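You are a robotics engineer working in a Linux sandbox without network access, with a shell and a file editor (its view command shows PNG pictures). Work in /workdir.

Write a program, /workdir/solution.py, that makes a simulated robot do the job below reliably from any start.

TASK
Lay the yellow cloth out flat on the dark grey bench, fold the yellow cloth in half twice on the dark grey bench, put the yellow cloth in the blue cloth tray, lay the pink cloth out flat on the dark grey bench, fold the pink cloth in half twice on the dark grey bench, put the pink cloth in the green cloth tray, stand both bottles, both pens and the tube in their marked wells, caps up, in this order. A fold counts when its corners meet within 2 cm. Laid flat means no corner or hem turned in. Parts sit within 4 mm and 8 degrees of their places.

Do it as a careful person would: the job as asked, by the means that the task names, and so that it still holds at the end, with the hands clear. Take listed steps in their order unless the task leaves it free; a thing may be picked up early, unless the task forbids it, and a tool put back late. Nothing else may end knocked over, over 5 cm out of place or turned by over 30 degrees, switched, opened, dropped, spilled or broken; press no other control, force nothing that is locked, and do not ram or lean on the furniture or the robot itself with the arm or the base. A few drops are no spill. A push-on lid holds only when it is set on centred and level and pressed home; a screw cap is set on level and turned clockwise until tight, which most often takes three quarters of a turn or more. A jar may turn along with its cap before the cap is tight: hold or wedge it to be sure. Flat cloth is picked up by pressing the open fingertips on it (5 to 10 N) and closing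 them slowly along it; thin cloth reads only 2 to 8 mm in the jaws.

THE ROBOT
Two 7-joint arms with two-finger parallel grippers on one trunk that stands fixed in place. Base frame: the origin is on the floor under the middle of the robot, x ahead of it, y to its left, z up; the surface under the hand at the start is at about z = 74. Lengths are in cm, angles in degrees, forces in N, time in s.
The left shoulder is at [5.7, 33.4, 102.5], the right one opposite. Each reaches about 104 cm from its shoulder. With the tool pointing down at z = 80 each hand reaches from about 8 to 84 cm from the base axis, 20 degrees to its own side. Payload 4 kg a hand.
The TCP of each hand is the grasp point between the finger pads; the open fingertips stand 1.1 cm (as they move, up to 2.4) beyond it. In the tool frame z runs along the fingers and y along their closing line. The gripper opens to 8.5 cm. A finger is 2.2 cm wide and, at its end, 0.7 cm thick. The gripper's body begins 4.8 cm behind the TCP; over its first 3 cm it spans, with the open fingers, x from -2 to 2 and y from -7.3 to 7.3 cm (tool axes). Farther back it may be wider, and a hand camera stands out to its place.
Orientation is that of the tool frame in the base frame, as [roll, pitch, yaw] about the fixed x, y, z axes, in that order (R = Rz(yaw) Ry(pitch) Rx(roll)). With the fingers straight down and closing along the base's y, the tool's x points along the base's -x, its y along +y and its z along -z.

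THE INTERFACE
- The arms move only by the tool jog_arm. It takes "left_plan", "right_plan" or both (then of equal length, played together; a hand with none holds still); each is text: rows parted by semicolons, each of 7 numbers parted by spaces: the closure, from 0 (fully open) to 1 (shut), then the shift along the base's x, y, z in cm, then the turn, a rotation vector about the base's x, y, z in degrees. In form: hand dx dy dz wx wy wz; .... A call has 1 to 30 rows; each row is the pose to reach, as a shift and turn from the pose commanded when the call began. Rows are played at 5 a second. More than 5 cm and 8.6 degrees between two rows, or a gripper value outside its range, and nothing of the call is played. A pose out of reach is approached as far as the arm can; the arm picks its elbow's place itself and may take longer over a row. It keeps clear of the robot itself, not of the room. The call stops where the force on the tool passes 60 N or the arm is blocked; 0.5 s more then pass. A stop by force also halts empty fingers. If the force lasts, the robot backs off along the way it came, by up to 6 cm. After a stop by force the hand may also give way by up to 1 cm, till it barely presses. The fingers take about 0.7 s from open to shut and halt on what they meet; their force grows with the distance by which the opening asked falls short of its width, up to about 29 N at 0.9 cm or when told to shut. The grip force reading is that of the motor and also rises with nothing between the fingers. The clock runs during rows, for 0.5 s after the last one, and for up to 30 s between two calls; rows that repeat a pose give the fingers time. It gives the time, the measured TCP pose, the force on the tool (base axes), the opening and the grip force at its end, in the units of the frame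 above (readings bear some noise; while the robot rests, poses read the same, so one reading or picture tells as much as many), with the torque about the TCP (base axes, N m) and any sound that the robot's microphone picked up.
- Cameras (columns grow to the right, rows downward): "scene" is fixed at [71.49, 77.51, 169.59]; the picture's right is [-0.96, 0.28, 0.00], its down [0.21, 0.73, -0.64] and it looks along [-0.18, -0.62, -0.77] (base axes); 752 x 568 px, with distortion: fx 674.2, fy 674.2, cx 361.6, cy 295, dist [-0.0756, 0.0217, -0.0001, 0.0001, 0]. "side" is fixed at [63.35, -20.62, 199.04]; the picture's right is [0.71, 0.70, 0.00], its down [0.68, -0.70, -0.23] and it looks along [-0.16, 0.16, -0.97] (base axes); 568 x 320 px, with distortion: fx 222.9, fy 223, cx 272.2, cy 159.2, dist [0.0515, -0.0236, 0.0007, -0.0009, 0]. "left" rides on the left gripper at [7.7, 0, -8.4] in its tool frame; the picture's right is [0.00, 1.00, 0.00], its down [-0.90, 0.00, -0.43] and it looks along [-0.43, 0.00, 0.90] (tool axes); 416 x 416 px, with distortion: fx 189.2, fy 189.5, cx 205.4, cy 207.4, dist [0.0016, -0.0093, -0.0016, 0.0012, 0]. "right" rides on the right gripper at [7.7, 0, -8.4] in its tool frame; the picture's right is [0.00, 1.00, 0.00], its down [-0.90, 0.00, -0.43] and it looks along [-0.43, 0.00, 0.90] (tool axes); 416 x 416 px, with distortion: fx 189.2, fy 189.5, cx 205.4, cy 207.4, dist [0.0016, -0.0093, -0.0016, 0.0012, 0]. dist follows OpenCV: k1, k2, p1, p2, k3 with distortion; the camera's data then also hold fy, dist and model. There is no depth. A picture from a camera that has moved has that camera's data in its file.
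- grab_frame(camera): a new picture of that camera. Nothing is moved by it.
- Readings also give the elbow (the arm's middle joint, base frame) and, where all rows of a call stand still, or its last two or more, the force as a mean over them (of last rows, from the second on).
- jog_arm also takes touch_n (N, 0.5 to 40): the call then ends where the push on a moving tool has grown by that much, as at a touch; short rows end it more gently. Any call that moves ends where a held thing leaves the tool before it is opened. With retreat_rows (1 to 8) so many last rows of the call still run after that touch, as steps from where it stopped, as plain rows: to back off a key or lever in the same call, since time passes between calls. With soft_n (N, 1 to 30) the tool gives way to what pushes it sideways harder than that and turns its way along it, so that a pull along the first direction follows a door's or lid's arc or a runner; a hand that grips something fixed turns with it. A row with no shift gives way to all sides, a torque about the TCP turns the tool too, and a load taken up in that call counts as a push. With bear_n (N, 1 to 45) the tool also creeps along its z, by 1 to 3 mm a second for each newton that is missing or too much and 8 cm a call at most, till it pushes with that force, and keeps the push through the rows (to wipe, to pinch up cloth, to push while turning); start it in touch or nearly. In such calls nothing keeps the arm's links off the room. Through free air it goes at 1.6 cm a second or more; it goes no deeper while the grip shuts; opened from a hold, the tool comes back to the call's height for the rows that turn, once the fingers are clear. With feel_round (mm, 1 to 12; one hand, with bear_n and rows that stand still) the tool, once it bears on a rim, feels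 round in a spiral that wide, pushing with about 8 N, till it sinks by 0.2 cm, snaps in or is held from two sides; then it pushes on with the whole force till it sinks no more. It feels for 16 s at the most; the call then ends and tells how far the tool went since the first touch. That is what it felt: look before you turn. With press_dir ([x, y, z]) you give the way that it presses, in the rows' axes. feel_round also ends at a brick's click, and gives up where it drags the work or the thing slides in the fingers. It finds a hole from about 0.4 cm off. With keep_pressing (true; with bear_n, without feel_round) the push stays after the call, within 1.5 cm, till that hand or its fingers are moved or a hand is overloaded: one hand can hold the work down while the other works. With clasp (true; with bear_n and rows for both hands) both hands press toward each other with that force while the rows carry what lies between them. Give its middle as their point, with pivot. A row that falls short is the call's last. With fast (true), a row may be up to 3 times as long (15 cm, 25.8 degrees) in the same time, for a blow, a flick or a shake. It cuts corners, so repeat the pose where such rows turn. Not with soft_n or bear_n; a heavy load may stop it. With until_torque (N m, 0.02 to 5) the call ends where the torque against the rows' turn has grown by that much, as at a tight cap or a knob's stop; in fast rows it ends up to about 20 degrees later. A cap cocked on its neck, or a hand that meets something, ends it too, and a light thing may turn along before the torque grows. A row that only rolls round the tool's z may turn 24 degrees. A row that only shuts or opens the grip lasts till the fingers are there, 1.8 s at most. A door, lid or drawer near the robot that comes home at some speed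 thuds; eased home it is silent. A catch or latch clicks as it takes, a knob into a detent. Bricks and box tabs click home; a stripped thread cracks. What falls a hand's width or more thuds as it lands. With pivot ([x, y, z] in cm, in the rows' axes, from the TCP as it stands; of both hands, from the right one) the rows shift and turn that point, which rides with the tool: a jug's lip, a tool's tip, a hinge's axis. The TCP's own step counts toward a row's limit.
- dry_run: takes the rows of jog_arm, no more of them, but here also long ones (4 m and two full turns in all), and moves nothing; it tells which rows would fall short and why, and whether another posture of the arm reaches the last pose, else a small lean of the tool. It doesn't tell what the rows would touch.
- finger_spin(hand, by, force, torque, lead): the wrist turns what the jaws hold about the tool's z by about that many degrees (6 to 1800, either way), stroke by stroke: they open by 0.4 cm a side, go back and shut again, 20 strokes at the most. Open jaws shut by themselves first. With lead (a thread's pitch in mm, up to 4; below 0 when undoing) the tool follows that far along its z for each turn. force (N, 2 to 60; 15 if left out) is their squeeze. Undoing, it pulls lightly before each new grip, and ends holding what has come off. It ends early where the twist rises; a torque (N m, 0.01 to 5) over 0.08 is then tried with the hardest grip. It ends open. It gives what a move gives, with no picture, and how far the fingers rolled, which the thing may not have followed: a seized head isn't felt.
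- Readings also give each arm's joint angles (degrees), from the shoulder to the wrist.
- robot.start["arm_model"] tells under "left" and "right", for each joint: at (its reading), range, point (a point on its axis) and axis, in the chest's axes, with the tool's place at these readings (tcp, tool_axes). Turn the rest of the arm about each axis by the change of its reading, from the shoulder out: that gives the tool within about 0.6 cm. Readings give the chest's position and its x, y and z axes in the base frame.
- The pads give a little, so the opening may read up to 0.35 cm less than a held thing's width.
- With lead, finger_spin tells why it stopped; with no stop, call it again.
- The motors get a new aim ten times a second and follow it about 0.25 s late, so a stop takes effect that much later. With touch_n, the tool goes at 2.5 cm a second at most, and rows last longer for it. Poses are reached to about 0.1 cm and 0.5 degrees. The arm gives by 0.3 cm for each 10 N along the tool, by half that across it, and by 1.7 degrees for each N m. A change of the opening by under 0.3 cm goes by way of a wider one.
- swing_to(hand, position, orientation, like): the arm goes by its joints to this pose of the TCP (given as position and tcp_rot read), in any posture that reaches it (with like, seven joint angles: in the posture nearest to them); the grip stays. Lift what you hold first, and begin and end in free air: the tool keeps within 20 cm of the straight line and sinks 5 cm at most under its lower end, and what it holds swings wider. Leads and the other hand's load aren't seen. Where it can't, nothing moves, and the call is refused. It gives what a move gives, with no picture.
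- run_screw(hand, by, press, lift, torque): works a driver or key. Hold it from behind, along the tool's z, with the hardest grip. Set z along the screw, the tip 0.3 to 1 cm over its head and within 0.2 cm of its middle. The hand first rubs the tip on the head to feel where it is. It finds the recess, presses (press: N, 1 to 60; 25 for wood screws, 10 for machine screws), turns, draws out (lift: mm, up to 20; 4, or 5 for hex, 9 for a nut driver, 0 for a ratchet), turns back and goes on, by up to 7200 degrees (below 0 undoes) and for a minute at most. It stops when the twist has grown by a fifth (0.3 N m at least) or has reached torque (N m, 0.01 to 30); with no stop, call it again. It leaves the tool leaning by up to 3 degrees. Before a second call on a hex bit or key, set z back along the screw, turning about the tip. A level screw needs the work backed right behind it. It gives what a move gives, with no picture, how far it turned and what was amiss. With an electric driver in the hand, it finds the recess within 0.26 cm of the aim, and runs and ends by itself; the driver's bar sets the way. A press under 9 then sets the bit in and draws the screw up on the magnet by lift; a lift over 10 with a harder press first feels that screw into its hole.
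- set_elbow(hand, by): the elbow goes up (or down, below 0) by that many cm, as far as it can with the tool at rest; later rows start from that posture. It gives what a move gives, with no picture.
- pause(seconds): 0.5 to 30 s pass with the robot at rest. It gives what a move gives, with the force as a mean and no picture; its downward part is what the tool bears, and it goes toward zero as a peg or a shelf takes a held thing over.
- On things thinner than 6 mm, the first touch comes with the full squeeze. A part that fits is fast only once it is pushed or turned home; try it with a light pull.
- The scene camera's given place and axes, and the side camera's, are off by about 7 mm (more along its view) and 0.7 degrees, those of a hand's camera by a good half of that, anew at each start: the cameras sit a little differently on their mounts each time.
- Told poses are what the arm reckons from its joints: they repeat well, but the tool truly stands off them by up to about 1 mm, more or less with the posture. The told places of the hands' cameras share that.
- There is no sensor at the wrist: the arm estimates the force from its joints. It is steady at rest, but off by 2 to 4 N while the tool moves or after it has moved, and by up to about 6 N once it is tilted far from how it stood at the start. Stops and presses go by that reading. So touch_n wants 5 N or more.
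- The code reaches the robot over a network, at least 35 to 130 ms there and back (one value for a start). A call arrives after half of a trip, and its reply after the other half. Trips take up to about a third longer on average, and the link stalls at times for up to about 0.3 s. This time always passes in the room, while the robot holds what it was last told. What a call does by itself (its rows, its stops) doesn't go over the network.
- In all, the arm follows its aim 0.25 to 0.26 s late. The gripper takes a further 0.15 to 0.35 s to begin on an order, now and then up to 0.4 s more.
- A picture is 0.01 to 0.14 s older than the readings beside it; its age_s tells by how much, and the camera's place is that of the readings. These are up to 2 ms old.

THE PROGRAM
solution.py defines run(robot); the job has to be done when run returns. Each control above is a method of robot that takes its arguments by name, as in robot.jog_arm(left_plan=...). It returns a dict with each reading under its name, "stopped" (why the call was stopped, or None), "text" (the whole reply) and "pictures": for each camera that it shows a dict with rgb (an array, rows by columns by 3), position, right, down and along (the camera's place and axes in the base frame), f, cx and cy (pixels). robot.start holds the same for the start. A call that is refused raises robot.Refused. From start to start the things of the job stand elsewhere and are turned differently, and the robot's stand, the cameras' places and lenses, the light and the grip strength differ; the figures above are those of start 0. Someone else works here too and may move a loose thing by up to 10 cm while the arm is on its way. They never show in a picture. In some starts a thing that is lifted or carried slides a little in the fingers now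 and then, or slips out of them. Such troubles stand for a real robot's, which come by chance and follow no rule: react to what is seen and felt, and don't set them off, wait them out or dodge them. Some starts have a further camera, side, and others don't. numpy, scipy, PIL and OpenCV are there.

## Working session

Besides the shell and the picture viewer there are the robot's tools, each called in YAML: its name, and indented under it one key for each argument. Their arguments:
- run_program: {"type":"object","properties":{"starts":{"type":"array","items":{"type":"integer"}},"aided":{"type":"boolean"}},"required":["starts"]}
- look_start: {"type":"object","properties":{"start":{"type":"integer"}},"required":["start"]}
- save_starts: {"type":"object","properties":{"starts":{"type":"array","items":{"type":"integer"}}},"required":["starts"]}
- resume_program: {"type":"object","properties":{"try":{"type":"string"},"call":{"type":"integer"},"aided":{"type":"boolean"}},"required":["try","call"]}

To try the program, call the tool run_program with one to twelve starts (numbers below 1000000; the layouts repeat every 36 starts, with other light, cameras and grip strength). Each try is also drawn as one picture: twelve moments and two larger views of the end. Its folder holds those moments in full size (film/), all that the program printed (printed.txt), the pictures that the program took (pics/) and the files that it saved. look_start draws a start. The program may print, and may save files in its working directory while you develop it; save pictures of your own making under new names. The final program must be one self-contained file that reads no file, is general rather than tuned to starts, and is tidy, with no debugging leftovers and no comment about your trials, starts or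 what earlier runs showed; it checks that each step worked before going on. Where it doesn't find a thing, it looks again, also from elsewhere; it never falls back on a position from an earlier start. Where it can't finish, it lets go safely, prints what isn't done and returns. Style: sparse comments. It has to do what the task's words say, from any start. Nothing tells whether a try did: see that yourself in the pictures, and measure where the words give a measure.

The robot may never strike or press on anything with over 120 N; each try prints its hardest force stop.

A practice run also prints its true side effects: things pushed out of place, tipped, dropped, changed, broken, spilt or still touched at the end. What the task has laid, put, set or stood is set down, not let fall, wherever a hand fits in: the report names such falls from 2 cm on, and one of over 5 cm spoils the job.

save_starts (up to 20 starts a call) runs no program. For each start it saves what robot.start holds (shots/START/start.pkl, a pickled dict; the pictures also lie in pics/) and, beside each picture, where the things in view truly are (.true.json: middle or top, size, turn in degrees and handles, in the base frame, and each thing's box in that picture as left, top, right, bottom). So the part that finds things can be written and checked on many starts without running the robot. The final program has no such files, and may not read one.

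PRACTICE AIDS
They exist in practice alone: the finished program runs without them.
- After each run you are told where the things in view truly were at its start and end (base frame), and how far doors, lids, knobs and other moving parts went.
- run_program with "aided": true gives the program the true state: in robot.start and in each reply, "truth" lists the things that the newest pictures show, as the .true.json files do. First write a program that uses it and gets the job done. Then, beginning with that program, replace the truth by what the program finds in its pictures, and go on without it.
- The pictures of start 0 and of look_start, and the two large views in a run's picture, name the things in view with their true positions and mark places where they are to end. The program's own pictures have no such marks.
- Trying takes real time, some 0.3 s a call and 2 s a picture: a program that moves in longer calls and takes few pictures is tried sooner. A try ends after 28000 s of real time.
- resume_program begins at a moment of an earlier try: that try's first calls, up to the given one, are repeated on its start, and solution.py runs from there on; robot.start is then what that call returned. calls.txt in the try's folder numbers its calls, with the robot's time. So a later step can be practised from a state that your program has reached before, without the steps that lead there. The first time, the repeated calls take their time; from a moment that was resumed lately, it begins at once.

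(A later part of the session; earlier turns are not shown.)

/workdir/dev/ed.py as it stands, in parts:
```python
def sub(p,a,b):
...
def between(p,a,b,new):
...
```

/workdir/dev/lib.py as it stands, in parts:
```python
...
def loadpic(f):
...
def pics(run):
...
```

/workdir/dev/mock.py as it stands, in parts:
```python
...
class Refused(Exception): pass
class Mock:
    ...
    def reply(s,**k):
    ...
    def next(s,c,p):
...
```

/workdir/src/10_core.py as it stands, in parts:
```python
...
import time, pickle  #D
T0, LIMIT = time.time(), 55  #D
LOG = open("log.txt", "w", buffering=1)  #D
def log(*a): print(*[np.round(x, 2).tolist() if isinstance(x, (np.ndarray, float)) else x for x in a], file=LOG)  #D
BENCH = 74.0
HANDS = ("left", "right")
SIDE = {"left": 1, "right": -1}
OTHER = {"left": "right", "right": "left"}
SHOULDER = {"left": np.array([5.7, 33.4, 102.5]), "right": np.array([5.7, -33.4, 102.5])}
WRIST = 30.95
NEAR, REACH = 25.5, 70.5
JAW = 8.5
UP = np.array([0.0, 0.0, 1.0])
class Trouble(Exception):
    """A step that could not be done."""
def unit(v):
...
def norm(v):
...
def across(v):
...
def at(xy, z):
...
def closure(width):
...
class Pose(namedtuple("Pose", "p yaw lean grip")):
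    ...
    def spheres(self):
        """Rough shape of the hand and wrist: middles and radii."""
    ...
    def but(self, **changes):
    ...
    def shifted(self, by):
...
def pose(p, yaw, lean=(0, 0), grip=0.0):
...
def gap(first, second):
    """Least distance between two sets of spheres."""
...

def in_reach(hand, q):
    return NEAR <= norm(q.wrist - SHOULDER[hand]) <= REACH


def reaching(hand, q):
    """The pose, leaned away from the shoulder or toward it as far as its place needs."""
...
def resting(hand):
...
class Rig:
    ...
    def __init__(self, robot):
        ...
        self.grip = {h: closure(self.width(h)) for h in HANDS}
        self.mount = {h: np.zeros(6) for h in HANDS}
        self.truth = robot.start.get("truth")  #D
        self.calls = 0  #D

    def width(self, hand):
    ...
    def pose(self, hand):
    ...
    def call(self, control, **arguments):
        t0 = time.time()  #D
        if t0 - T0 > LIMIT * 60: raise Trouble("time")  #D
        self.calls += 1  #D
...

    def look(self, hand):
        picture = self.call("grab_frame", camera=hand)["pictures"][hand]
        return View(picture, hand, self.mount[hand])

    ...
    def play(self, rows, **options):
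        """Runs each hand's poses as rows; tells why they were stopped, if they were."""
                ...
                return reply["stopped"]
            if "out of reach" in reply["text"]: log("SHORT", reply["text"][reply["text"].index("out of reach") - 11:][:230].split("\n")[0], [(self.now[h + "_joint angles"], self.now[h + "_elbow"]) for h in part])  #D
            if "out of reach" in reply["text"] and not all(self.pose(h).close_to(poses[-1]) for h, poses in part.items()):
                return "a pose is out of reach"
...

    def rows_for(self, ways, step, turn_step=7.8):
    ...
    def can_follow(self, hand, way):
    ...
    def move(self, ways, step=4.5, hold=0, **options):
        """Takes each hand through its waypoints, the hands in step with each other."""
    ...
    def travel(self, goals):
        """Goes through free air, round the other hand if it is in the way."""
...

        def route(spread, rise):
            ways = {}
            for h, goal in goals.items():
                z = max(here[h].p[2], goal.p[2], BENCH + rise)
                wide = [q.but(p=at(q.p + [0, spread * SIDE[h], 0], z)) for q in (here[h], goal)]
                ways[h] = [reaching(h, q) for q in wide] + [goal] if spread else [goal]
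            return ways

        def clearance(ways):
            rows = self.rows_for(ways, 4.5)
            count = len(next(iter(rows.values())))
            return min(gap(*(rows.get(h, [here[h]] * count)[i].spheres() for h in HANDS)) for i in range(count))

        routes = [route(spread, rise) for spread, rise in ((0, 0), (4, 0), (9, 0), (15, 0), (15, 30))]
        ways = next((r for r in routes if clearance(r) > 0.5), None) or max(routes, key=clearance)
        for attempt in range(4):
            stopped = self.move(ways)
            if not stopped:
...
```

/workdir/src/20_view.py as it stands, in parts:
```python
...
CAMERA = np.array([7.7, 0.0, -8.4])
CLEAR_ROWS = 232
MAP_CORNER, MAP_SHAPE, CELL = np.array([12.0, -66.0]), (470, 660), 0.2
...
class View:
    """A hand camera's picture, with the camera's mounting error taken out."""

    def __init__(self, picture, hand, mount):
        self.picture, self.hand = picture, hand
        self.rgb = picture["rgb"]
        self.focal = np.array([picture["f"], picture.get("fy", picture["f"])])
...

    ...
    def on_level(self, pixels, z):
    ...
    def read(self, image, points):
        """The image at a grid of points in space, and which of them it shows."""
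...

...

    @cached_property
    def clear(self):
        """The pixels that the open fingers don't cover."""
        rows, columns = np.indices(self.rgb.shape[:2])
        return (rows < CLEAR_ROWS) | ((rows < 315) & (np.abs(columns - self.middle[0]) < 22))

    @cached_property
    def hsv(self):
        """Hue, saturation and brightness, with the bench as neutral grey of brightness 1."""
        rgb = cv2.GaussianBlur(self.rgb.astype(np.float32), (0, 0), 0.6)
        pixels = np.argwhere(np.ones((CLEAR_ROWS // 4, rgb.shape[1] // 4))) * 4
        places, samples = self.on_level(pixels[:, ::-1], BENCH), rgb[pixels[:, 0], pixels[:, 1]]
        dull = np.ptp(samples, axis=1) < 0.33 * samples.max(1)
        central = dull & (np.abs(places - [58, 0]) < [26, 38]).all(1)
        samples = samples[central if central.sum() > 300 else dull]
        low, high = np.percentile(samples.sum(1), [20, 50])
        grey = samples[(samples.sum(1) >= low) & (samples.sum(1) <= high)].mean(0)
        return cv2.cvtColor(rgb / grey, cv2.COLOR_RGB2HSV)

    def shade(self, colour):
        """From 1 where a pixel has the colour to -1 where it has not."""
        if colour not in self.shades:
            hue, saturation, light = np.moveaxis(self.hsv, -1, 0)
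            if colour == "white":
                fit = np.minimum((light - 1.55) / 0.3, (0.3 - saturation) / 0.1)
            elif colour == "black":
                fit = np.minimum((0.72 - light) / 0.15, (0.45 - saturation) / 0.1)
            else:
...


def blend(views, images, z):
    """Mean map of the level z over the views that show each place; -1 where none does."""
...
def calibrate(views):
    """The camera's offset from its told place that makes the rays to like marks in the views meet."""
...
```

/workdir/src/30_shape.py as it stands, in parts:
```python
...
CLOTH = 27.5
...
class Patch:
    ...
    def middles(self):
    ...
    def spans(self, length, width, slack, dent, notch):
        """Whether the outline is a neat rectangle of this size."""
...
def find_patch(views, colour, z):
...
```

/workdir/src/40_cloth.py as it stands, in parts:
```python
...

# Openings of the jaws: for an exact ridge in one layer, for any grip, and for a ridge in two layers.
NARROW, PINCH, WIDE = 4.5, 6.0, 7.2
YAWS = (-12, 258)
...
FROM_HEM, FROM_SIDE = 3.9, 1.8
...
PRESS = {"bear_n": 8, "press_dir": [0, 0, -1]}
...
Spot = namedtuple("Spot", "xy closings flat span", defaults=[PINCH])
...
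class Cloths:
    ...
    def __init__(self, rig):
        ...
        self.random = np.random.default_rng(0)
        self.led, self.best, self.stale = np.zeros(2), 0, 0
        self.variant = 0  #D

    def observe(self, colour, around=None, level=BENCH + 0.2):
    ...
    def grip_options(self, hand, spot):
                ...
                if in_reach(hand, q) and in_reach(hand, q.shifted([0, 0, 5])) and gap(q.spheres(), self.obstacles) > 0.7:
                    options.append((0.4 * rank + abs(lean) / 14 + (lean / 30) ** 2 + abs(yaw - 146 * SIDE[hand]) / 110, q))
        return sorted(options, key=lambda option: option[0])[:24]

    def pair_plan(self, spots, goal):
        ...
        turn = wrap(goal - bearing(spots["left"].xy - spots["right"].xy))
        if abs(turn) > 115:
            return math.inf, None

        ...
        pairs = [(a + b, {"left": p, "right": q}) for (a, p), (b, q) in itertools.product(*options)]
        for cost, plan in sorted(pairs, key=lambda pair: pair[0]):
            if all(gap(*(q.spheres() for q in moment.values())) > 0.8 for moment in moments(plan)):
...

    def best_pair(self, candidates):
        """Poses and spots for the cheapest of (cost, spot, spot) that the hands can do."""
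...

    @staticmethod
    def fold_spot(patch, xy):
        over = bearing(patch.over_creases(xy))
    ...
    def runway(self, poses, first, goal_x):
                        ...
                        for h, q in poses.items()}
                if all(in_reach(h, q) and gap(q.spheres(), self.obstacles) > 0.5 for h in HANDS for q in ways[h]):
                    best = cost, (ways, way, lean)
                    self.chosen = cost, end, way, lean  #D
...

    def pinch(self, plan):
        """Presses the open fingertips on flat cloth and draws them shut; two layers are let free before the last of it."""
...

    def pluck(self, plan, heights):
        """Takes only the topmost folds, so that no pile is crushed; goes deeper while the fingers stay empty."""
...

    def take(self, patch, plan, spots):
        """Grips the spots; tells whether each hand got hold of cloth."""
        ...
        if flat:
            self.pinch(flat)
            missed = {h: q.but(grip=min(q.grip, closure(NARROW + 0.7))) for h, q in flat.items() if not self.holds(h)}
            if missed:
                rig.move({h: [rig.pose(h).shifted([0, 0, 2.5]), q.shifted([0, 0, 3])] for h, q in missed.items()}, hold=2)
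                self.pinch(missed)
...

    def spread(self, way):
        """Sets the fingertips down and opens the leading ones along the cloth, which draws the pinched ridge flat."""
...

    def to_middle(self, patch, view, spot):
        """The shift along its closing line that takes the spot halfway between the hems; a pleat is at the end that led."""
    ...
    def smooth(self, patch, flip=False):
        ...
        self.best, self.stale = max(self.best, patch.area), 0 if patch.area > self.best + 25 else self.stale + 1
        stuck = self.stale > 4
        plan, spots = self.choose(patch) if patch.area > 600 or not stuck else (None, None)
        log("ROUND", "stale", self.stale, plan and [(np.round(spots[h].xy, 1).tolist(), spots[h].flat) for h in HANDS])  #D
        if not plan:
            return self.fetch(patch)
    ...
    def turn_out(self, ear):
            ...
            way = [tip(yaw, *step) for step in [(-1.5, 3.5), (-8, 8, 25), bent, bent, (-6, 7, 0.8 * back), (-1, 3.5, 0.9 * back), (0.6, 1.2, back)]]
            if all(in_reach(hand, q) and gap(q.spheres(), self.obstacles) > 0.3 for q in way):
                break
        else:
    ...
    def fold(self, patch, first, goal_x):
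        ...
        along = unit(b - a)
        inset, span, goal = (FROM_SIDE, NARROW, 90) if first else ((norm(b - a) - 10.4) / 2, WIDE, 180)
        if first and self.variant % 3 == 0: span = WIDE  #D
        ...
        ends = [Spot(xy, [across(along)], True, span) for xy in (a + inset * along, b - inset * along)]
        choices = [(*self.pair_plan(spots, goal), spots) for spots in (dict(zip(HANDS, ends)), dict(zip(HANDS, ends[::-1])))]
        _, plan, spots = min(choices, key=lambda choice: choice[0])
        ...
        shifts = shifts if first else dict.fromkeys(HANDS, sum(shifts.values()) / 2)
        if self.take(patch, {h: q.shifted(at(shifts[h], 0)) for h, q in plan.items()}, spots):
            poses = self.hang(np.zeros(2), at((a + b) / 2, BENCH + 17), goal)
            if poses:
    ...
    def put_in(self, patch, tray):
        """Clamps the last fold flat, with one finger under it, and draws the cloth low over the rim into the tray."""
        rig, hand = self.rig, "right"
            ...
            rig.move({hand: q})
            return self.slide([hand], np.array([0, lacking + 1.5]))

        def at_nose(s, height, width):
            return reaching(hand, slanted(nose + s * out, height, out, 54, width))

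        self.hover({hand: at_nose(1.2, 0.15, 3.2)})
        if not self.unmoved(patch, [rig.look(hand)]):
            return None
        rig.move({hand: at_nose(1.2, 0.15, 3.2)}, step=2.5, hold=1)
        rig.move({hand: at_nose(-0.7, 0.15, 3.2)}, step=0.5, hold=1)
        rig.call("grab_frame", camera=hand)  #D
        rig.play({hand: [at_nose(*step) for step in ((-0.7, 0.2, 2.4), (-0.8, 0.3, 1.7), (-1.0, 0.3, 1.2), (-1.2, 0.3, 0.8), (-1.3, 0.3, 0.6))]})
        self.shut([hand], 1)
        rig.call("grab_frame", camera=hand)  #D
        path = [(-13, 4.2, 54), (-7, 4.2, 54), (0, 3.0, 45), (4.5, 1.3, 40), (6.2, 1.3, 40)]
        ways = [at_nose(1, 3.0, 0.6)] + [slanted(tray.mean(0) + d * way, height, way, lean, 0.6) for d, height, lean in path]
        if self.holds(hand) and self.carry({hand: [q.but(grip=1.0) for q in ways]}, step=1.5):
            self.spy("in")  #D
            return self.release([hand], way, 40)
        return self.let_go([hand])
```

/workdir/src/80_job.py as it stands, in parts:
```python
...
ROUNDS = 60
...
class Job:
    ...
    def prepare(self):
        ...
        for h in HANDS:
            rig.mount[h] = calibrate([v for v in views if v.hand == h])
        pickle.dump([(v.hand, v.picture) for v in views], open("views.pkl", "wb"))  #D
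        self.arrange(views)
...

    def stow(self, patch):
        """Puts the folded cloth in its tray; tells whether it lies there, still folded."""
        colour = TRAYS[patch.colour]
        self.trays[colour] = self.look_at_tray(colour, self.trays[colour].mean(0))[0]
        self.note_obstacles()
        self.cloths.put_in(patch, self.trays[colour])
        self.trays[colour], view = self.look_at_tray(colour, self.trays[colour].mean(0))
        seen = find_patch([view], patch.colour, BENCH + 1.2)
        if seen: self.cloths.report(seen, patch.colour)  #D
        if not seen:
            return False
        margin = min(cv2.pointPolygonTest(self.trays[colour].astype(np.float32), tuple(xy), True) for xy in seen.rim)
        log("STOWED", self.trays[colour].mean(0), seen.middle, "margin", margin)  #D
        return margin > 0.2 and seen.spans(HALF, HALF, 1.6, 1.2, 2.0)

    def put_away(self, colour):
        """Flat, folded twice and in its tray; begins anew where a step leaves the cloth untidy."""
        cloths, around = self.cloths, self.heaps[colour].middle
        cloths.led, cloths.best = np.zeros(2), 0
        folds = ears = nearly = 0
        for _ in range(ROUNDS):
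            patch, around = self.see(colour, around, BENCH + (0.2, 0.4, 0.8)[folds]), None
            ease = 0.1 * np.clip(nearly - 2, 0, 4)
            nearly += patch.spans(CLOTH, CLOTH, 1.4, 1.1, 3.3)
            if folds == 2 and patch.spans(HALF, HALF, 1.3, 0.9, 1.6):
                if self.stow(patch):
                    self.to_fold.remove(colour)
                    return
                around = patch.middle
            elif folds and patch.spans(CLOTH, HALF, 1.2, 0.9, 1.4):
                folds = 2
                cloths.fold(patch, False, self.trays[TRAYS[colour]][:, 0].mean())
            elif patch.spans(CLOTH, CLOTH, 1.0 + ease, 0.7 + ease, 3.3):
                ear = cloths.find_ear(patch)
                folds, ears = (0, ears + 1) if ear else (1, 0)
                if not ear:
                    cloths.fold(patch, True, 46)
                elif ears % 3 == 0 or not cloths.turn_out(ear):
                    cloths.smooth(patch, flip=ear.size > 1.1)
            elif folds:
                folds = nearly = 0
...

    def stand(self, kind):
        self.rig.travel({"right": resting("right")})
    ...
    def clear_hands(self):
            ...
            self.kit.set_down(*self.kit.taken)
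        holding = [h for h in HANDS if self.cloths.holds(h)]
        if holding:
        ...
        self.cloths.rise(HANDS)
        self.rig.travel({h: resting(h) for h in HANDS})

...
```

```bash
cd /workdir; cp -r src dev/src_050; cat > /tmp/e1.py <<'EOF'
exec(open('/workdir/dev/ed.py').read())
# --- core: forearms
sub('10_core.py','WRIST = 30.95\n','UPPER_ARM, FOREARM, WRIST = 42.08, 31.45, 30.95\n')
sub('10_core.py','''def in_reach(hand, q):''','''def forearm(hand, q):
    """Spheres along the forearm, with the elbow as high as it goes."""
    line = q.wrist - SHOULDER[hand]
    along = unit(line)
    part = min((UPPER_ARM ** 2 - FOREARM ** 2 + line @ line) / (2 * norm(line)), UPPER_ARM)
    elbow = SHOULDER[hand] + part * along + math.sqrt(UPPER_ARM ** 2 - part ** 2) * unit(UP - along[2] * along)
    return np.column_stack([np.linspace(elbow, q.wrist, 12), np.full(12, 4.5)])


def clearances(poses):
    """The room between the two hands, and between the two forearms."""
    return gap(*(poses[h].spheres() for h in HANDS)), gap(*(forearm(h, poses[h]) for h in HANDS))


def in_reach(hand, q):''')
sub('10_core.py','''        self.mount = {h: np.zeros(6) for h in HANDS}
''','''        self.mount = {h: np.zeros(6) for h in HANDS}
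        self.grey = dict.fromkeys(HANDS)
''')
sub('10_core.py','View(picture, hand, self.mount[hand])','View(picture, hand, self.mount[hand], self.grey[hand])')
sub('10_core.py','if t0 - T0 > LIMIT * 60: raise Trouble("time")  #D','if t0 - T0 > LIMIT * 60: raise self.robot.Refused("time")  #D')
sub('10_core.py','''reply["text"][reply["text"].index("out of reach") - 11:][:230].split("\\n")[0]''','''[l[:200] for l in reply["text"].split("\\n") if "out of reach" in l]''')
between('10_core.py','        def route(spread, rise):','        for attempt in range(4):','''        def route(spread, rise):
            ways = {}
            for h, goal in goals.items():
                z = max(here[h].p[2], goal.p[2], BENCH + rise)
                wide = [q.but(p=at(q.p[:2] + spread * unit((q.p - other.p)[:2]), z))
                        for q, other in ((here[h], here[OTHER[h]]), (goal, goals.get(OTHER[h], here[OTHER[h]])))]
                ways[h] = [reaching(h, q) for q in wide] + [goal] if spread else [goal]
            return ways

        def clearance(ways):
            rows = self.rows_for(ways, 4.5)
            count = len(next(iter(rows.values())))
            return min(min(clearances({h: rows[h][i] if h in rows else here[h] for h in HANDS})) for i in range(count))

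        routes = [route(spread, rise) for spread, rise in ((0, 0), (4, 0), (9, 0), (15, 0), (15, 30))]
        ways = next((r for r in routes if clearance(r) > 0.5), None) or max(routes, key=clearance)
''')
# --- view: grey
sub('20_view.py','''    def __init__(self, picture, hand, mount):
        self.picture, self.hand = picture, hand
''','''    def __init__(self, picture, hand, mount, usual_grey=None):
        self.picture, self.hand, self.usual_grey = picture, hand, usual_grey
''')
between('20_view.py','''    @cached_property
    def hsv(self):''','    def shade(self, colour):','''    @cached_property
    def smoothed(self):
        return cv2.GaussianBlur(self.rgb.astype(np.float32), (0, 0), 0.6)

    @cached_property
    def grey(self):
        """The bench's colour in this picture."""
        pixels = np.argwhere(np.ones((CLEAR_ROWS // 4, self.rgb.shape[1] // 4))) * 4
        places, samples = self.on_level(pixels[:, ::-1], BENCH), self.smoothed[pixels[:, 0], pixels[:, 1]]
        if self.usual_grey is None:
            dull = np.ptp(samples, axis=1) < 0.33 * samples.max(1)
        else:
            tints = samples / self.usual_grey
            dull = (np.ptp(tints, axis=1) < 0.18 * tints.max(1)) & (tints.max(1) < 1.5)
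            if dull.sum() < 300:
                return self.usual_grey
        central = dull & (np.abs(places - [58, 0]) < [26, 38]).all(1)
        samples = samples[central if central.sum() > 300 else dull]
        low, high = np.percentile(samples.sum(1), [20, 50])
        return samples[(samples.sum(1) >= low) & (samples.sum(1) <= high)].mean(0)

    @cached_property
    def hsv(self):
        """Hue, saturation and brightness, with the bench as neutral grey of brightness 1."""
        return cv2.cvtColor(self.smoothed / self.grey, cv2.COLOR_RGB2HSV)

''')
sub('80_job.py','''            rig.mount[h] = calibrate([v for v in views if v.hand == h])
''','''            own = [v for v in views if v.hand == h]
            rig.mount[h], rig.grey[h] = calibrate(own), np.median([v.grey for v in own], axis=0)
''')
EOF
python3 /tmp/e1.py; cat > dev/t20.py <<'EOF'
import sys; sys.path.insert(0,'/workdir/dev')
from lib import *
for d in sorted(glob.glob('/workdir/runs/050_start*')):
    run=os.path.basename(d); G={}
    for h in HANDS:
        g=np.array([v.grey for v in survey(run,h)]); G[h]=np.median(g,0)
    fs,g,L=pics(run); R={h:[] for h in HANDS}
    for f in fs[::5]:
        h=f.split('_')[-1][:-4]
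        if h in HANDS:
            p=loadpic(f); R[h].append(np.r_[View(p,h,np.zeros(6),G[h]).grey/G[h],View(p,h,np.zeros(6)).grey/G[h]])
    for h in HANDS:
        r=np.array(R[h]); print(run,h,G[h].round(0),'new',np.percentile(r[:,1],[0,10,50,90,100]).round(2),'tint',np.ptp(r[:,:3],axis=1).max().round(2),'old',np.percentile(r[:,4],[0,50,100]).round(2),np.ptp(r[:,3:],axis=1).max().round(2))
EOF
python3 dev/t20.py
```

```text
050_start1 left [ 81.  93. 107.] new [0.6  0.74 0.98 1.11 1.23] tint 0.01 old [0.73 1.02 1.23] 0.53
050_start1 right [ 99. 106. 117.] new [0.56 0.59 0.87 0.97 1.03] tint 0.01 old [0.79 0.91 1.19] 0.55
050_start11 left [97. 97. 91.] new [0.9  0.94 0.97 1.03 1.04] tint 0.01 old [0.9  0.98 1.05] 0.01
050_start11 right [108. 112. 104.] new [0.9  0.9  0.97 1.04 1.14] tint 0.01 old [0.9  0.97 1.14] 0.02
050_start14 left [84. 88. 92.] new [0.92 0.94 0.97 1.02 1.05] tint 0.01 old [0.93 0.98 1.05] 0.01
050_start14 right [78. 81. 83.] new [0.92 0.96 1.   1.07 1.09] tint 0.0 old [0.92 0.99 1.09] 0.01
050_start20 left [118. 117. 110.] new [0.91 0.95 1.04 1.08 1.11] tint 0.01 old [0.91 1.04 1.11] 0.01
050_start20 right [101. 100.  92.] new [0.92 0.97 1.03 1.08 1.1 ] tint 0.02 old [0.93 1.03 1.1 ] 0.02
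050_start26 left [85. 90. 93.] new [0.82 0.88 0.97 1.05 1.1 ] tint 0.0 old [0.82 0.98 1.11] 0.01
050_start26 right [90. 93. 94.] new [0.95 0.96 1.01 1.05 1.09] tint 0.01 old [0.95 1.01 1.09] 0.01
050_start30 left [120. 122. 125.] new [0.81 0.82 0.9  1.   1.02] tint 0.01 old [0.8  0.9  1.02] 0.02
050_start30 right [80. 84. 86.] new [0.89 0.91 0.94 0.97 1.  ] tint 0.01 old [0.89 0.94 1.  ] 0.01
050_start33 left [92. 94. 92.] new [0.61 0.86 0.97 1.05 1.05] tint 0.01 old [0.61 0.98 1.05] 0.01
050_start33 right [79. 83. 83.] new [0.51 0.88 1.   1.07 1.1 ] tint 0.01 old [0.51 1.   1.1 ] 0.01
050_start44 left [111. 117. 121.] new [0.85 0.87 0.96 1.08 1.1 ] tint 0.01 old [0.85 0.96 1.1 ] 0.01
050_start44 right [109. 113. 116.] new [0.93 0.94 1.01 1.07 1.11] tint 0.01 old [0.93 1.01 1.11] 0.01
050_start47 left [78. 89. 97.] new [0.92 0.92 0.96 1.03 1.06] tint 0.01 old [0.92 0.96 1.11] 0.02
050_start47 right [74. 80. 84.] new [0.89 0.91 0.96 1.06 1.14] tint 0.01 old [0.9  0.96 1.15] 0.01
050_start5 left [94. 96. 93.] new [0.91 0.91 0.97 1.04 1.07] tint 0.0 old [0.91 0.98 1.07] 0.0
050_start5 right [100. 103. 102.] new [0.52 0.55 0.97 1.04 1.04] tint 0.02 old [0.52 0.97 1.04] 0.02
050_start52 left [99. 93. 89.] new [0.98 1.   1.07 1.13 1.16] tint 0.01 old [0.99 1.07 1.16] 0.01
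050_start52 right [104. 107. 106.] new [0.56 0.67 1.03 1.07 1.08] tint 0.02 old [0.56 1.04 1.08] 0.13
050_start59 left [93. 91. 89.] new [0.88 0.91 0.96 1.06 1.12] tint 0.01 old [0.89 0.96 1.12] 0.01
050_start59 right [89. 88. 87.] new [0.97 0.98 1.01 1.06 1.07] tint 0.01 old [0.96 1.01 1.07] 0.02
```

```bash
cd /workdir; cat > /tmp/e2.py <<'EOF'
exec(open('/workdir/dev/ed.py').read())
F='40_cloth.py'
sub(F,'''# Openings of the jaws: for an exact ridge in one layer, for any grip, and for a ridge in two layers.
NARROW, PINCH, WIDE = 4.5, 6.0, 7.2''','''# Openings of the jaws: for an exact ridge in flat cloth, and for any grip.
NARROW, PINCH = 4.5, 6.0''')
sub(F,'''        self.led, self.best, self.stale = np.zeros(2), 0, 0
''','''        self.led, self.best, self.stale = np.zeros(2), 0, 0
        self.doubted = np.zeros(2)
''')
sub(F,'abs(yaw - 146 * SIDE[hand]) / 110, q))','off / 110 + max(0, off - 100) / 20, q))')
sub(F,'''                    options.append((0.4 * rank''','''                    off = abs(yaw - 146 * SIDE[hand])
                    options.append((0.4 * rank''')
sub(F,'if abs(turn) > 115:','if abs(turn) > 95:')
between(F,'''        for cost, plan in sorted(pairs, key=lambda pair: pair[0]):''','    def best_pair','''        least, best = math.inf, None
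        for cost, plan in sorted(pairs, key=lambda pair: pair[0]):
            tightest = math.inf
            for moment in moments(plan) if cost < least else ():
                hands, arms = clearances(moment)
                tightest = min(tightest, arms)
                if hands < 0.8 or arms < 0.5:
                    break
            else:
                least, best = min((least, best), (cost + 0.5 * max(0, 6 - tightest), plan), key=lambda choice: choice[0])
        return least + abs(turn) / 90, best

''')
sub(F,'''                if all(in_reach(h, q) and gap(q.spheres(), self.obstacles) > 0.5 for h in HANDS for q in ways[h]):
                    best''','''                cost += max(0, 3 - min(clearances({h: ways[h][i] for h in HANDS})[1] for i in (0, -1)))
                if cost < best[0] and all(in_reach(h, q) and gap(q.spheres(), self.obstacles) > 0.5 for h in HANDS for q in ways[h]):
                    best''')
between(F,'    def pinch(self, plan):','    def pluck(','''    def pinch(self, plan, doubled=False):
        """Presses the open fingertips on flat cloth and draws them shut; two layers are let free before the last of it."""
        rig = self.rig
        rig.move({h: [q.shifted([0, 0, 4]), q.shifted([0, 0, 0.8])] for h, q in plan.items()})
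        self.press(plan)
        if doubled:
            rig.play({h: [rig.pose(h).but(grip=closure(w)) for w in (*np.linspace(NARROW, 1.3, 9)[1:], 1.3)] for h in plan}, **PRESS)
            rig.play({h: [rig.pose(h).shifted([0, 0, 0.4])] * 2 for h in plan})
            self.shut(plan, 3)
        else:
            self.shut(plan, 8, **PRESS)

''')
sub(F,'    def take(self, patch, plan, spots):','    def take(self, patch, plan, spots, doubled=False):')
sub(F,'            self.pinch(flat)\n','            self.pinch(flat, doubled)\n')
sub(F,'''            if missed:
''','''            if missed and not doubled:
''')
between(F,'''    @staticmethod
    def unmoved''','    def to_middle','''    def unmoved(self, patch, views):
        """Whether the views show the cloth where it was; a doubt that a second overview has cleared is not raised again."""
        shade, seen = blend(views, [v.shade(patch.colour) for v in views], patch.level)
        near = seen & (cv2.dilate(patch.mask, np.ones((41, 41))) > 0)
        wrong = cv2.erode((near & ((shade > 0) != (patch.mask > 0))).astype(np.uint8), np.ones((7, 7)))
        log("UNMOVED", wrong.sum() * CELL ** 2)  #D
        if wrong.sum() * CELL ** 2 < 6 or norm(patch.middle - self.doubted) < 0.4:
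            return True
        self.doubted = patch.middle
        return False

''')
sub(F,'''        stuck = self.stale > 4
''','''        stuck = self.stale > 4
        if patch.area < 560:
            self.led = 6 * unit(self.led)
''')
sub(F,'''            if all(in_reach(hand, q) and gap(q.spheres(), self.obstacles) > 0.3 for q in way):
                break''','''            if all(in_reach(hand, q) and gap(q.spheres(), self.obstacles) > 0.3 for q in way) and rig.can_follow(hand, way):
                break''')
between(F,'''        inset, span, goal = (FROM_SIDE''','''        choices = [(*self.pair_plan(spots, goal)''','''        inset, goal = (FROM_SIDE, 90) if first else ((norm(b - a) - 10.4) / 2, 180)
        self.variant += not first  #D
        span = 0 if first else self.variant % 2  #D
        ends = [Spot(xy, [across(along)], True, NARROW) for xy in (a + inset * along, b - inset * along)]
''')
sub(F,'for h, q in plan.items()}, spots):\n            poses','for h, q in plan.items()}, spots, span):\n            poses')
# nose
sub(F,'''        """Clamps the last fold flat, with one finger under it, and draws the cloth low over the rim into the tray."""''','''        """Clamps the last fold with one finger under it and draws the cloth over the rim; False if that fold is crumpled."""''')
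between(F,'''            return self.slide([hand], np.array([0, lacking + 1.5]))''',None,'''            self.slide([hand], np.array([0, lacking + 1.5]))
            return True

        def at_nose(s, height, width):
            return reaching(hand, slanted(nose + s * out, height, out, 54, width))

        self.hover({hand: at_nose(1.2, 0.15, 3.2)})
        if not self.unmoved(patch, [rig.look(hand)]):
            return True
        rig.move({hand: at_nose(1.2, 0.15, 3.2)}, step=2.5, hold=1)
        rig.move({hand: at_nose(-0.7, 0.15, 3.2)}, step=0.5, hold=1)
        rig.call("grab_frame", camera=hand)  #D
        rig.play({hand: [at_nose(*step) for step in ((-0.7, 0.2, 2.4), (-0.8, 0.3, 1.7), (-1.0, 0.3, 1.2), (-1.2, 0.3, 0.8), (-1.3, 0.3, 0.6))]})
        if rig.width(hand) > 0.95:
            self.release([hand], out, 54)
            return False
        self.shut([hand], 1)
        path = [(-13, 4.2, 54), (-7, 4.2, 54), (0, 3.0, 45), (4.5, 1.3, 40), (6.2, 1.3, 40)]
        ways = [at_nose(1, 3.0, 0.6)] + [slanted(tray.mean(0) + d * way, height, way, lean, 0.6) for d, height, lean in path]
        if self.holds(hand) and self.carry({hand: [q.but(grip=1.0) for q in ways]}, step=1.5):
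            self.spy("in")  #D
            self.release([hand], way, 40)
        else:
            self.let_go([hand])
        return True

    def closeups(self, patch):  #D
        rig = self.rig  #D
        end = patch.middles[np.argmax(patch.middles[:, 1])]  #D
        q = pose(np.zeros(3), 90, (0, -38))  #D
        rig.travel({"left": reaching("left", q.but(p=at(end + [0, 17], BENCH + 14) - q.axes @ CAMERA)), "right": resting("right")})  #D
        rig.look("left")  #D
        rig.travel({"left": reaching("left", pose(at(patch.middle + [0, 9], BENCH + 13), 90, (0, 10)))})  #D
        rig.look("left"); log("CLOSEUPS")  #D
''')
J='80_job.py'
between(J,'    def stow(self, patch):','    def stand(self, kind):','''    def stow(self, patch):
        """Puts the folded cloth in its tray; tells whether it lies there, still folded."""
        colour = TRAYS[patch.colour]
        self.trays[colour] = self.look_at_tray(colour, self.trays[colour].mean(0))[0]
        self.note_obstacles()
        if not self.cloths.put_in(patch, self.trays[colour]):
            self.cloths.fetch(patch)
            return False
        self.trays[colour], view = self.look_at_tray(colour, self.trays[colour].mean(0))
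        seen = find_patch([view], patch.colour, BENCH + 1.2)
        if seen: self.cloths.report(seen, patch.colour)  #D
        if not seen:
            return False
        margin = min(cv2.pointPolygonTest(self.trays[colour].astype(np.float32), tuple(xy), True) for xy in seen.rim)
        log("STOWED", self.trays[colour].mean(0), seen.middle, "margin", margin)  #D
        return margin > 0.2 and seen.spans(HALF, HALF, 1.6, 1.2, 2.0)

    def put_away(self, colour):
        """Flat, folded twice and in its tray; begins anew where a step leaves the cloth untidy."""
        cloths, around = self.cloths, self.heaps[colour].middle
        cloths.led, cloths.best = np.zeros(2), 0
        folds = ears = nearly = 0
        for _ in range(ROUNDS):
            patch, around = self.see(colour, around, BENCH + (0.2, 0.4, 0.8)[folds]), None
            ease = 0.1 * np.clip(nearly - 2, 0, 4)
            nearly += patch.spans(CLOTH, CLOTH, 1.4, 1.1, 3.3)
            if folds == 2 and patch.area < 260: cloths.closeups(patch)  #D
            try:
                if folds == 2 and patch.spans(HALF, HALF, 1.3, 0.9, 1.6):
                    if self.stow(patch):
                        self.to_fold.remove(colour)
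                        return
                    around = patch.middle
                elif folds and patch.spans(CLOTH, HALF, 1.2, 0.9, 1.4):
                    folds = 2
                    cloths.fold(patch, False, self.trays[TRAYS[colour]][:, 0].mean())
                elif patch.spans(CLOTH, CLOTH, 1.0 + ease, 0.7 + ease, 3.3):
                    ear = cloths.find_ear(patch)
                    folds, ears = (0, ears + 1) if ear else (1, 0)
                    if not ear:
                        cloths.fold(patch, True, 46)
                    elif ears % 3 == 0 or not cloths.turn_out(ear):
                        cloths.smooth(patch, flip=ear.size > 1.1)
                elif folds:
                    folds = nearly = 0
                    cloths.fetch(patch)
                else:
                    cloths.smooth(patch)
            except Trouble as trouble:
                print(f"Trying again: {trouble}.")
                cloths.free_hands()
        raise Trouble(f"the {colour} cloth would not lie flat and fold neatly into its tray")

''')
between(J,'        holding = [h for h in HANDS','        self.rig.travel({h: resting(h) for h in HANDS})','        self.cloths.free_hands()\n')
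sub(F,'    def spread(self, way):','''    def free_hands(self):
        holding = [h for h in HANDS if self.holds(h)]
        if holding:
            self.let_go(holding)
        self.rise(HANDS)

    def spread(self, way):''')
sub('10_core.py','time.time(), 55','time.time(), 58')
EOF
python3 /tmp/e2.py; python3 dev/build.py; for l in 1 11 8; do timeout 280 python3 dev/mock.py $l 2>&1 | tail -4; grep "^FOLD\|^RUNWAY" v/log.txt | cut -c1-150; done
```

```text
  released flux pen [55.35 35.56 74.18] [-0. -0.  1.]
  released oil pen [56.73 29.97 74.19] [-0.  0.  1.]
  released swab tube [62.34 28.69 74.2 ] [ 0. -0.  1.]
done clock 526 real 23
FOLD True variant 0 [([48.5, 9.6, 76.3], 87, [-0.0, -0.0]), ([47.3, -14.0, 76.3], -93, [-0.0, -0.0])]
RUNWAY 0.0 [53.0, -1.1] [1.0, 0.0] 28
FOLD False variant 0 [([42.3, -0.9, 76.4], 178, [8.0, -0.0]), ([53.7, -1.4, 76.5], -182, [-16.0, 1.0])]
RUNWAY 0.77 [50.0, -5.1] [0.0, -1.0] 28
FOLD True variant 0 [([48.5, 9.7, 76.3], 87, [-0.0, -0.0]), ([47.3, -14.0, 76.3], -93, [-0.0, -0.0])]
RUNWAY 0.0 [53.0, -1.1] [1.0, 0.0] 28
FOLD False variant 1 [([42.3, -0.9, 76.4], 178, [8.0, -0.0]), ([53.7, -1.4, 76.5], -182, [-16.0, 1.0])]
RUNWAY 0.6 [44.0, -5.1] [0.0, -1.0] 28
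  released flux pen [67.92 14.95 74.18] [0. 0. 1.]
  released oil pen [62.26 15.85 74.18] [-0. -0.  1.]
  released swab tube [58.86 11.15 74.2 ] [-0.  0.  1.]
done clock 529 real 23
FOLD True variant 0 [([48.5, -5.4, 76.3], 87, [-0.0, -0.0]), ([47.3, -29.0, 76.3], -93, [-0.0, -0.0])]
RUNWAY 0.33 [49.0, -16.1] [1.0, 0.0] 28
FOLD False variant 1 [([42.4, -15.9, 76.4], 178, [8.0, -0.0]), ([53.7, -16.4, 76.5], -182, [-16.0, 1.0])]
RUNWAY 8.52 [50.0, -20.1] [0.0, -1.0] 7
FOLD True variant 0 [([48.5, -5.3, 76.3], 87, [-0.0, -0.0]), ([47.3, -29.0, 76.3], -93, [-0.0, -0.0])]
RUNWAY 0.33 [49.0, -16.1] [1.0, 0.0] 28
FOLD False variant 0 [([42.4, -15.9, 76.4], 178, [8.0, -0.0]), ([53.7, -16.4, 76.5], -182, [-16.0, 1.0])]
RUNWAY 9.68 [50.0, -20.1] [0.0, -1.0] 7
  released flux pen [70.77 18.99 74.16] [0. 0. 1.]
  released oil pen [72.87 24.27 74.16] [-0. -0.  1.]
  released swab tube [68.94 28.66 74.2 ] [ 0. -0.  1.]
done clock 559 real 24
FOLD True variant 0 [([48.5, -0.4, 76.3], 87, [-0.0, -0.0]), ([47.3, -24.0, 76.3], -93, [-0.0, -0.0])]
RUNWAY 0.5 [45.0, -11.1] [-1.0, 0.0] 28
FOLD False variant 0 [([42.4, -11.0, 76.4], 178, [8.0, -0.0]), ([53.7, -11.4, 76.5], -182, [-16.0, 1.0])]
RUNWAY 2.36 [48.0, -15.1] [0.0, -1.0] 21
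FOLD True variant 0 [([48.5, -0.4, 76.3], 87, [-0.0, -0.0]), ([47.3, -24.0, 76.3], -93, [-0.0, -0.0])]
RUNWAY 0.5 [45.0, -11.1] [-1.0, 0.0] 28
FOLD False variant 1 [([42.4, -10.9, 76.4], 178, [8.0, -0.0]), ([53.7, -11.4, 76.5], -182, [-16.0, 1.0])]
RUNWAY 1.52 [48.0, -15.1] [0.0, -1.0] 21
```

```bash
cd /workdir; cat > dev/t21.py <<'EOF'
import sys; sys.path.insert(0,'/workdir/dev')
from lib import *
for by in (-13,-8,-3,2,7):
  rim=by-21.75
  for L,R in ((8,-16),(16,-16),(16,-8)):
    print('by',by,L,R)
    for lean in (28,21,14):
        s=''
        for x in range(32,60,4):
            end=np.array([x,rim+14.5]); way=np.array([0,-1.])
            P={'left':pose([0,0,0],180,(L,0),1),'right':pose([0,0,0],-180,(R,0),1)}
            off={'left':np.array([-5.2,0]),'right':np.array([5.2,0])}
            W={h:[by_tip(q.but(lean=q.lean-lean*way),end+off[h]+d*way,z) for d,z in LANDING] for h,q in P.items()}
            c=np.array([clearances({h:W[h][i] for h in HANDS}) for i in range(8)]).min(0)
            r=max(norm(q.wrist-SHOULDER['left']) for q in W['left']); n=min(norm(q.wrist-SHOULDER['right']) for q in W['right'])
            s+=' | %d: h%.1f a%4.1f r%.0f'%(x,*c,r)
        print('  ',lean,s)
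EOF
python3 dev/t21.py
```

```text
by -13 8 -16
   28  | 32: h0.9 a 8.2 r71 | 36: h0.9 a 7.1 r72 | 40: h0.9 a 5.8 r74 | 44: h0.9 a 4.3 r75 | 48: h0.9 a 2.7 r77 | 52: h0.9 a 0.9 r78 | 56: h0.9 a-1.2 r80
   21  | 32: h1.0 a 8.0 r68 | 36: h1.0 a 6.9 r69 | 40: h1.0 a 5.6 r70 | 44: h1.0 a 4.1 r72 | 48: h1.0 a 2.6 r73 | 52: h1.0 a 0.9 r75 | 56: h1.0 a-0.6 r77
   14  | 32: h1.1 a 8.1 r64 | 36: h1.1 a 6.9 r65 | 40: h1.1 a 5.6 r67 | 44: h1.1 a 4.2 r68 | 48: h1.1 a 2.8 r70 | 52: h1.1 a 1.4 r72 | 56: h1.1 a-0.6 r74
by -13 16 -16
   28  | 32: h2.4 a12.1 r70 | 36: h2.4 a10.8 r71 | 40: h2.4 a 9.4 r72 | 44: h2.4 a 7.6 r73 | 48: h2.4 a 5.7 r75 | 52: h2.4 a 3.4 r76 | 56: h2.4 a 0.9 r78
   21  | 32: h2.5 a11.9 r67 | 36: h2.5 a10.5 r67 | 40: h2.5 a 9.0 r69 | 44: h2.5 a 7.3 r70 | 48: h2.5 a 5.4 r71 | 52: h2.5 a 3.3 r73 | 56: h2.5 a 1.3 r75
   14  | 32: h2.6 a11.9 r63 | 36: h2.6 a10.6 r64 | 40: h2.6 a 9.0 r65 | 44: h2.6 a 7.4 r66 | 48: h2.6 a 5.5 r68 | 52: h2.6 a 3.6 r70 | 56: h2.6 a 1.7 r71
by -13 16 -8
   28  | 32: h0.5 a10.1 r70 | 36: h0.5 a 9.2 r71 | 40: h0.5 a 8.1 r72 | 44: h0.5 a 6.9 r73 | 48: h0.5 a 5.6 r75 | 52: h0.5 a 3.9 r76 | 56: h0.5 a 2.1 r78
   21  | 32: h0.5 a10.0 r67 | 36: h0.5 a 9.0 r67 | 40: h0.5 a 7.9 r69 | 44: h0.5 a 6.7 r70 | 48: h0.5 a 5.3 r71 | 52: h0.5 a 3.7 r73 | 56: h0.5 a 2.0 r75
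   14  | 32: h0.6 a10.0 r63 | 36: h0.6 a 9.0 r64 | 40: h0.6 a 7.9 r65 | 44: h0.6 a 6.7 r66 | 48: h0.6 a 5.3 r68 | 52: h0.6 a 3.7 r70 | 56: h0.6 a 2.1 r71
by -8 8 -16
   28  | 32: h0.9 a 8.5 r66 | 36: h0.9 a 7.3 r68 | 40: h0.9 a 6.1 r69 | 44: h0.9 a 4.6 r70 | 48: h0.9 a 3.1 r72 | 52: h0.9 a 1.4 r74 | 56: h0.9 a-0.2 r76
   21  | 32: h1.0 a 8.4 r63 | 36: h1.0 a 7.2 r64 | 40: h1.0 a 6.0 r65 | 44: h1.0 a 4.6 r67 | 48: h1.0 a 3.1 r69 | 52: h1.0 a 1.7 r71 | 56: h1.0 a-0.1 r73
   14  | 32: h1.1 a 8.5 r59 | 36: h1.1 a 7.4 r60 | 40: h1.1 a 6.2 r62 | 44: h1.1 a 4.8 r64 | 48: h1.1 a 3.5 r66 | 52: h1.1 a 2.1 r68 | 56: h1.1 a 0.2 r70
by -8 16 -16
   28  | 32: h2.4 a12.4 r65 | 36: h2.4 a11.1 r66 | 40: h2.4 a 9.6 r67 | 44: h2.4 a 7.9 r69 | 48: h2.4 a 6.0 r70 | 52: h2.4 a 3.9 r72 | 56: h2.4 a 1.8 r74
   21  | 32: h2.5 a12.3 r62 | 36: h2.5 a10.9 r63 | 40: h2.5 a 9.4 r64 | 44: h2.5 a 7.8 r65 | 48: h2.5 a 6.0 r67 | 52: h2.5 a 4.0 r69 | 56: h2.5 a 2.2 r70
   14  | 32: h2.6 a12.3 r58 | 36: h2.6 a11.0 r59 | 40: h2.6 a 9.5 r60 | 44: h2.6 a 7.9 r62 | 48: h2.6 a 6.3 r63 | 52: h2.6 a 4.7 r65 | 56: h2.6 a 2.3 r67
by -8 16 -8
   28  | 32: h0.5 a10.4 r65 | 36: h0.5 a 9.4 r66 | 40: h0.5 a 8.4 r67 | 44: h0.5 a 7.2 r69 | 48: h0.5 a 5.8 r70 | 52: h0.5 a 4.2 r72 | 56: h0.5 a 2.4 r74
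   21  | 32: h0.5 a10.3 r62 | 36: h0.5 a 9.4 r63 | 40: h0.5 a 8.2 r64 | 44: h0.5 a 7.0 r65 | 48: h0.5 a 5.6 r67 | 52: h0.5 a 4.1 r69 | 56: h0.5 a 2.5 r70
   14  | 32: h0.6 a10.4 r58 | 36: h0.6 a 9.4 r59 | 40: h0.6 a 8.3 r60 | 44: h0.6 a 7.1 r62 | 48: h0.6 a 5.7 r63 | 52: h0.6 a 4.2 r65 | 56: h0.6 a 2.9 r67
by -3 8 -16
   28  | 32: h0.9 a 8.8 r62 | 36: h0.9 a 7.6 r63 | 40: h0.9 a 6.4 r64 | 44: h0.9 a 5.0 r66 | 48: h0.9 a 3.5 r68 | 52: h0.9 a 2.0 r70 | 56: h0.9 a 0.4 r72
   21  | 32: h1.0 a 8.8 r58 | 36: h1.0 a 7.6 r59 | 40: h1.0 a 6.4 r61 | 44: h1.0 a 5.1 r63 | 48: h1.0 a 3.8 r65 | 52: h1.0 a 2.4 r67 | 56: h1.0 a 0.5 r69
   14  | 32: h1.1 a 8.9 r54 | 36: h1.1 a 7.8 r56 | 40: h1.1 a 6.7 r57 | 44: h1.1 a 5.5 r59 | 48: h1.1 a 4.1 r61 | 52: h1.1 a 2.6 r63 | 56: h1.1 a 0.9 r66
by -3 16 -16
   28  | 32: h2.4 a12.6 r60 | 36: h2.4 a11.3 r61 | 40: h2.4 a 9.9 r63 | 44: h2.4 a 8.2 r64 | 48: h2.4 a 6.4 r66 | 52: h2.4 a 4.5 r67 | 56: h2.4 a 2.8 r69
   21  | 32: h2.5 a12.6 r57 | 36: h2.5 a11.3 r58 | 40: h2.5 a 9.9 r59 | 44: h2.5 a 8.2 r61 | 48: h2.5 a 6.6 r62 | 52: h2.5 a 5.1 r64 | 56: h2.5 a 2.7 r66
   14  | 32: h2.6 a12.8 r53 | 36: h2.6 a11.4 r54 | 40: h2.6 a10.1 r55 | 44: h2.6 a 8.5 r57 | 48: h2.6 a 7.2 r59 | 52: h2.6 a 5.2 r61 | 56: h2.6 a 3.3 r63
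by -3 16 -8
   28  | 32: h0.5 a10.6 r60 | 36: h0.5 a 9.7 r61 | 40: h0.5 a 8.6 r63 | 44: h0.5 a 7.4 r64 | 48: h0.5 a 6.1 r66 | 52: h0.5 a 4.5 r67 | 56: h0.5 a 2.8 r69
   21  | 32: h0.5 a10.6 r57 | 36: h0.5 a 9.6 r58 | 40: h0.5 a 8.5 r59 | 44: h0.5 a 7.3 r61 | 48: h0.5 a 6.0 r62 | 52: h0.5 a 4.5 r64 | 56: h0.5 a 3.1 r66
   14  | 32: h0.6 a10.7 r53 | 36: h0.6 a 9.7 r54 | 40: h0.6 a 8.6 r55 | 44: h0.6 a 7.4 r57 | 48: h0.6 a 6.2 r59 | 52: h0.6 a 4.8 r61 | 56: h0.6 a 3.4 r63
by 2 8 -16
   28  | 32: h0.9 a 9.0 r57 | 36: h0.9 a 7.9 r58 | 40: h0.9 a 6.7 r60 | 44: h0.9 a 5.4 r61 | 48: h0.9 a 4.0 r63 | 52: h0.9 a 2.7 r66 | 56: h0.9 a 0.9 r68
   21  | 32: h1.0 a 9.1 r53 | 36: h1.0 a 8.0 r55 | 40: h1.0 a 6.9 r56 | 44: h1.0 a 5.7 r58 | 48: h1.0 a 4.4 r60 | 52: h1.0 a 2.8 r63 | 56: h1.0 a 1.2 r65
   14  | 32: h1.1 a 9.4 r50 | 36: h1.1 a 8.3 r51 | 40: h1.1 a 7.3 r53 | 44: h1.1 a 6.0 r55 | 48: h1.1 a 4.6 r57 | 52: h1.1 a 3.3 r59 | 56: h1.1 a 1.4 r62
by 2 16 -16
   28  | 32: h2.4 a12.9 r56 | 36: h2.4 a11.6 r57 | 40: h2.4 a10.2 r58 | 44: h2.4 a 8.6 r59 | 48: h2.4 a 6.9 r61 | 52: h2.4 a 5.4 r63 | 56: h2.4 a 3.1 r65
   21  | 32: h2.5 a12.9 r52 | 36: h2.5 a11.6 r53 | 40: h2.5 a10.3 r54 | 44: h2.5 a 8.8 r56 | 48: h2.5 a 7.4 r58 | 52: h2.5 a 5.5 r60 | 56: h2.5 a 3.7 r62
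   14  | 32: h2.6 a13.2 r48 | 36: h2.6 a11.9 r49 | 40: h2.6 a10.6 r51 | 44: h2.6 a 9.3 r53 | 48: h2.6 a 7.6 r55 | 52: h2.6 a 5.9 r57 | 56: h2.6 a 3.6 r59
by 2 16 -8
   28  | 32: h0.5 a10.8 r56 | 36: h0.5 a 9.9 r57 | 40: h0.5 a 8.9 r58 | 44: h0.5 a 7.6 r59 | 48: h0.5 a 6.3 r61 | 52: h0.5 a 4.9 r63 | 56: h0.5 a 3.4 r65
   21  | 32: h0.5 a10.8 r52 | 36: h0.5 a 9.9 r53 | 40: h0.5 a 8.8 r54 | 44: h0.5 a 7.6 r56 | 48: h0.5 a 6.4 r58 | 52: h0.5 a 5.1 r60 | 56: h0.5 a 3.7 r62
   14  | 32: h0.6 a11.0 r48 | 36: h0.6 a10.0 r49 | 40: h0.6 a 9.0 r51 | 44: h0.6 a 7.8 r53 | 48: h0.6 a 6.7 r55 | 52: h0.6 a 5.4 r57 | 56: h0.6 a 3.8 r59
by 7 8 -16
   28  | 32: h0.9 a 9.3 r52 | 36: h0.9 a 8.2 r53 | 40: h0.9 a 7.0 r55 | 44: h0.9 a 5.9 r57 | 48: h0.9 a 4.7 r59 | 52: h0.9 a 3.1 r61 | 56: h0.9 a 1.6 r64
   21  | 32: h1.0 a 9.4 r49 | 36: h1.0 a 8.4 r50 | 40: h1.0 a 7.4 r52 | 44: h1.0 a 6.2 r54 | 48: h1.0 a 4.8 r56 | 52: h1.0 a 3.5 r59 | 56: h1.0 a 1.6 r61
   14  | 32: h1.1 a 9.7 r45 | 36: h1.1 a 8.8 r47 | 40: h1.1 a 7.6 r49 | 44: h1.1 a 6.4 r51 | 48: h1.1 a 5.2 r53 | 52: h1.1 a 3.6 r56 | 56: h1.1 a 2.0 r58
by 7 16 -16
   28  | 32: h2.4 a13.1 r51 | 36: h2.4 a11.9 r52 | 40: h2.4 a10.5 r53 | 44: h2.4 a 9.1 r55 | 48: h2.4 a 7.6 r57 | 52: h2.4 a 5.8 r59 | 56: h2.4 a 4.1 r61
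   21  | 32: h2.5 a13.2 r47 | 36: h2.5 a12.0 r48 | 40: h2.5 a10.7 r50 | 44: h2.5 a 9.5 r52 | 48: h2.5 a 7.8 r54 | 52: h2.5 a 6.1 r56 | 56: h2.5 a 3.9 r58
   14  | 32: h2.6 a13.5 r43 | 36: h2.6 a12.4 r45 | 40: h2.6 a11.2 r46 | 44: h2.6 a 9.7 r48 | 48: h2.6 a 8.1 r50 | 52: h2.6 a 6.4 r53 | 56: h2.6 a 4.4 r55
by 7 16 -8
   28  | 32: h0.5 a11.0 r51 | 36: h0.5 a10.0 r52 | 40: h0.5 a 9.0 r53 | 44: h0.5 a 7.9 r55 | 48: h0.5 a 6.6 r57 | 52: h0.5 a 5.3 r59 | 56: h0.5 a 4.0 r61
   21  | 32: h0.5 a11.1 r47 | 36: h0.5 a10.1 r48 | 40: h0.5 a 9.1 r50 | 44: h0.5 a 8.0 r52 | 48: h0.5 a 6.8 r54 | 52: h0.5 a 5.6 r56 | 56: h0.5 a 4.0 r58
   14  | 32: h0.6 a11.2 r43 | 36: h0.6 a10.3 r45 | 40: h0.6 a 9.3 r46 | 44: h0.6 a 8.3 r48 | 48: h0.6 a 7.1 r50 | 52: h0.6 a 5.7 r53 | 56: h0.6 a 4.4 r55
```

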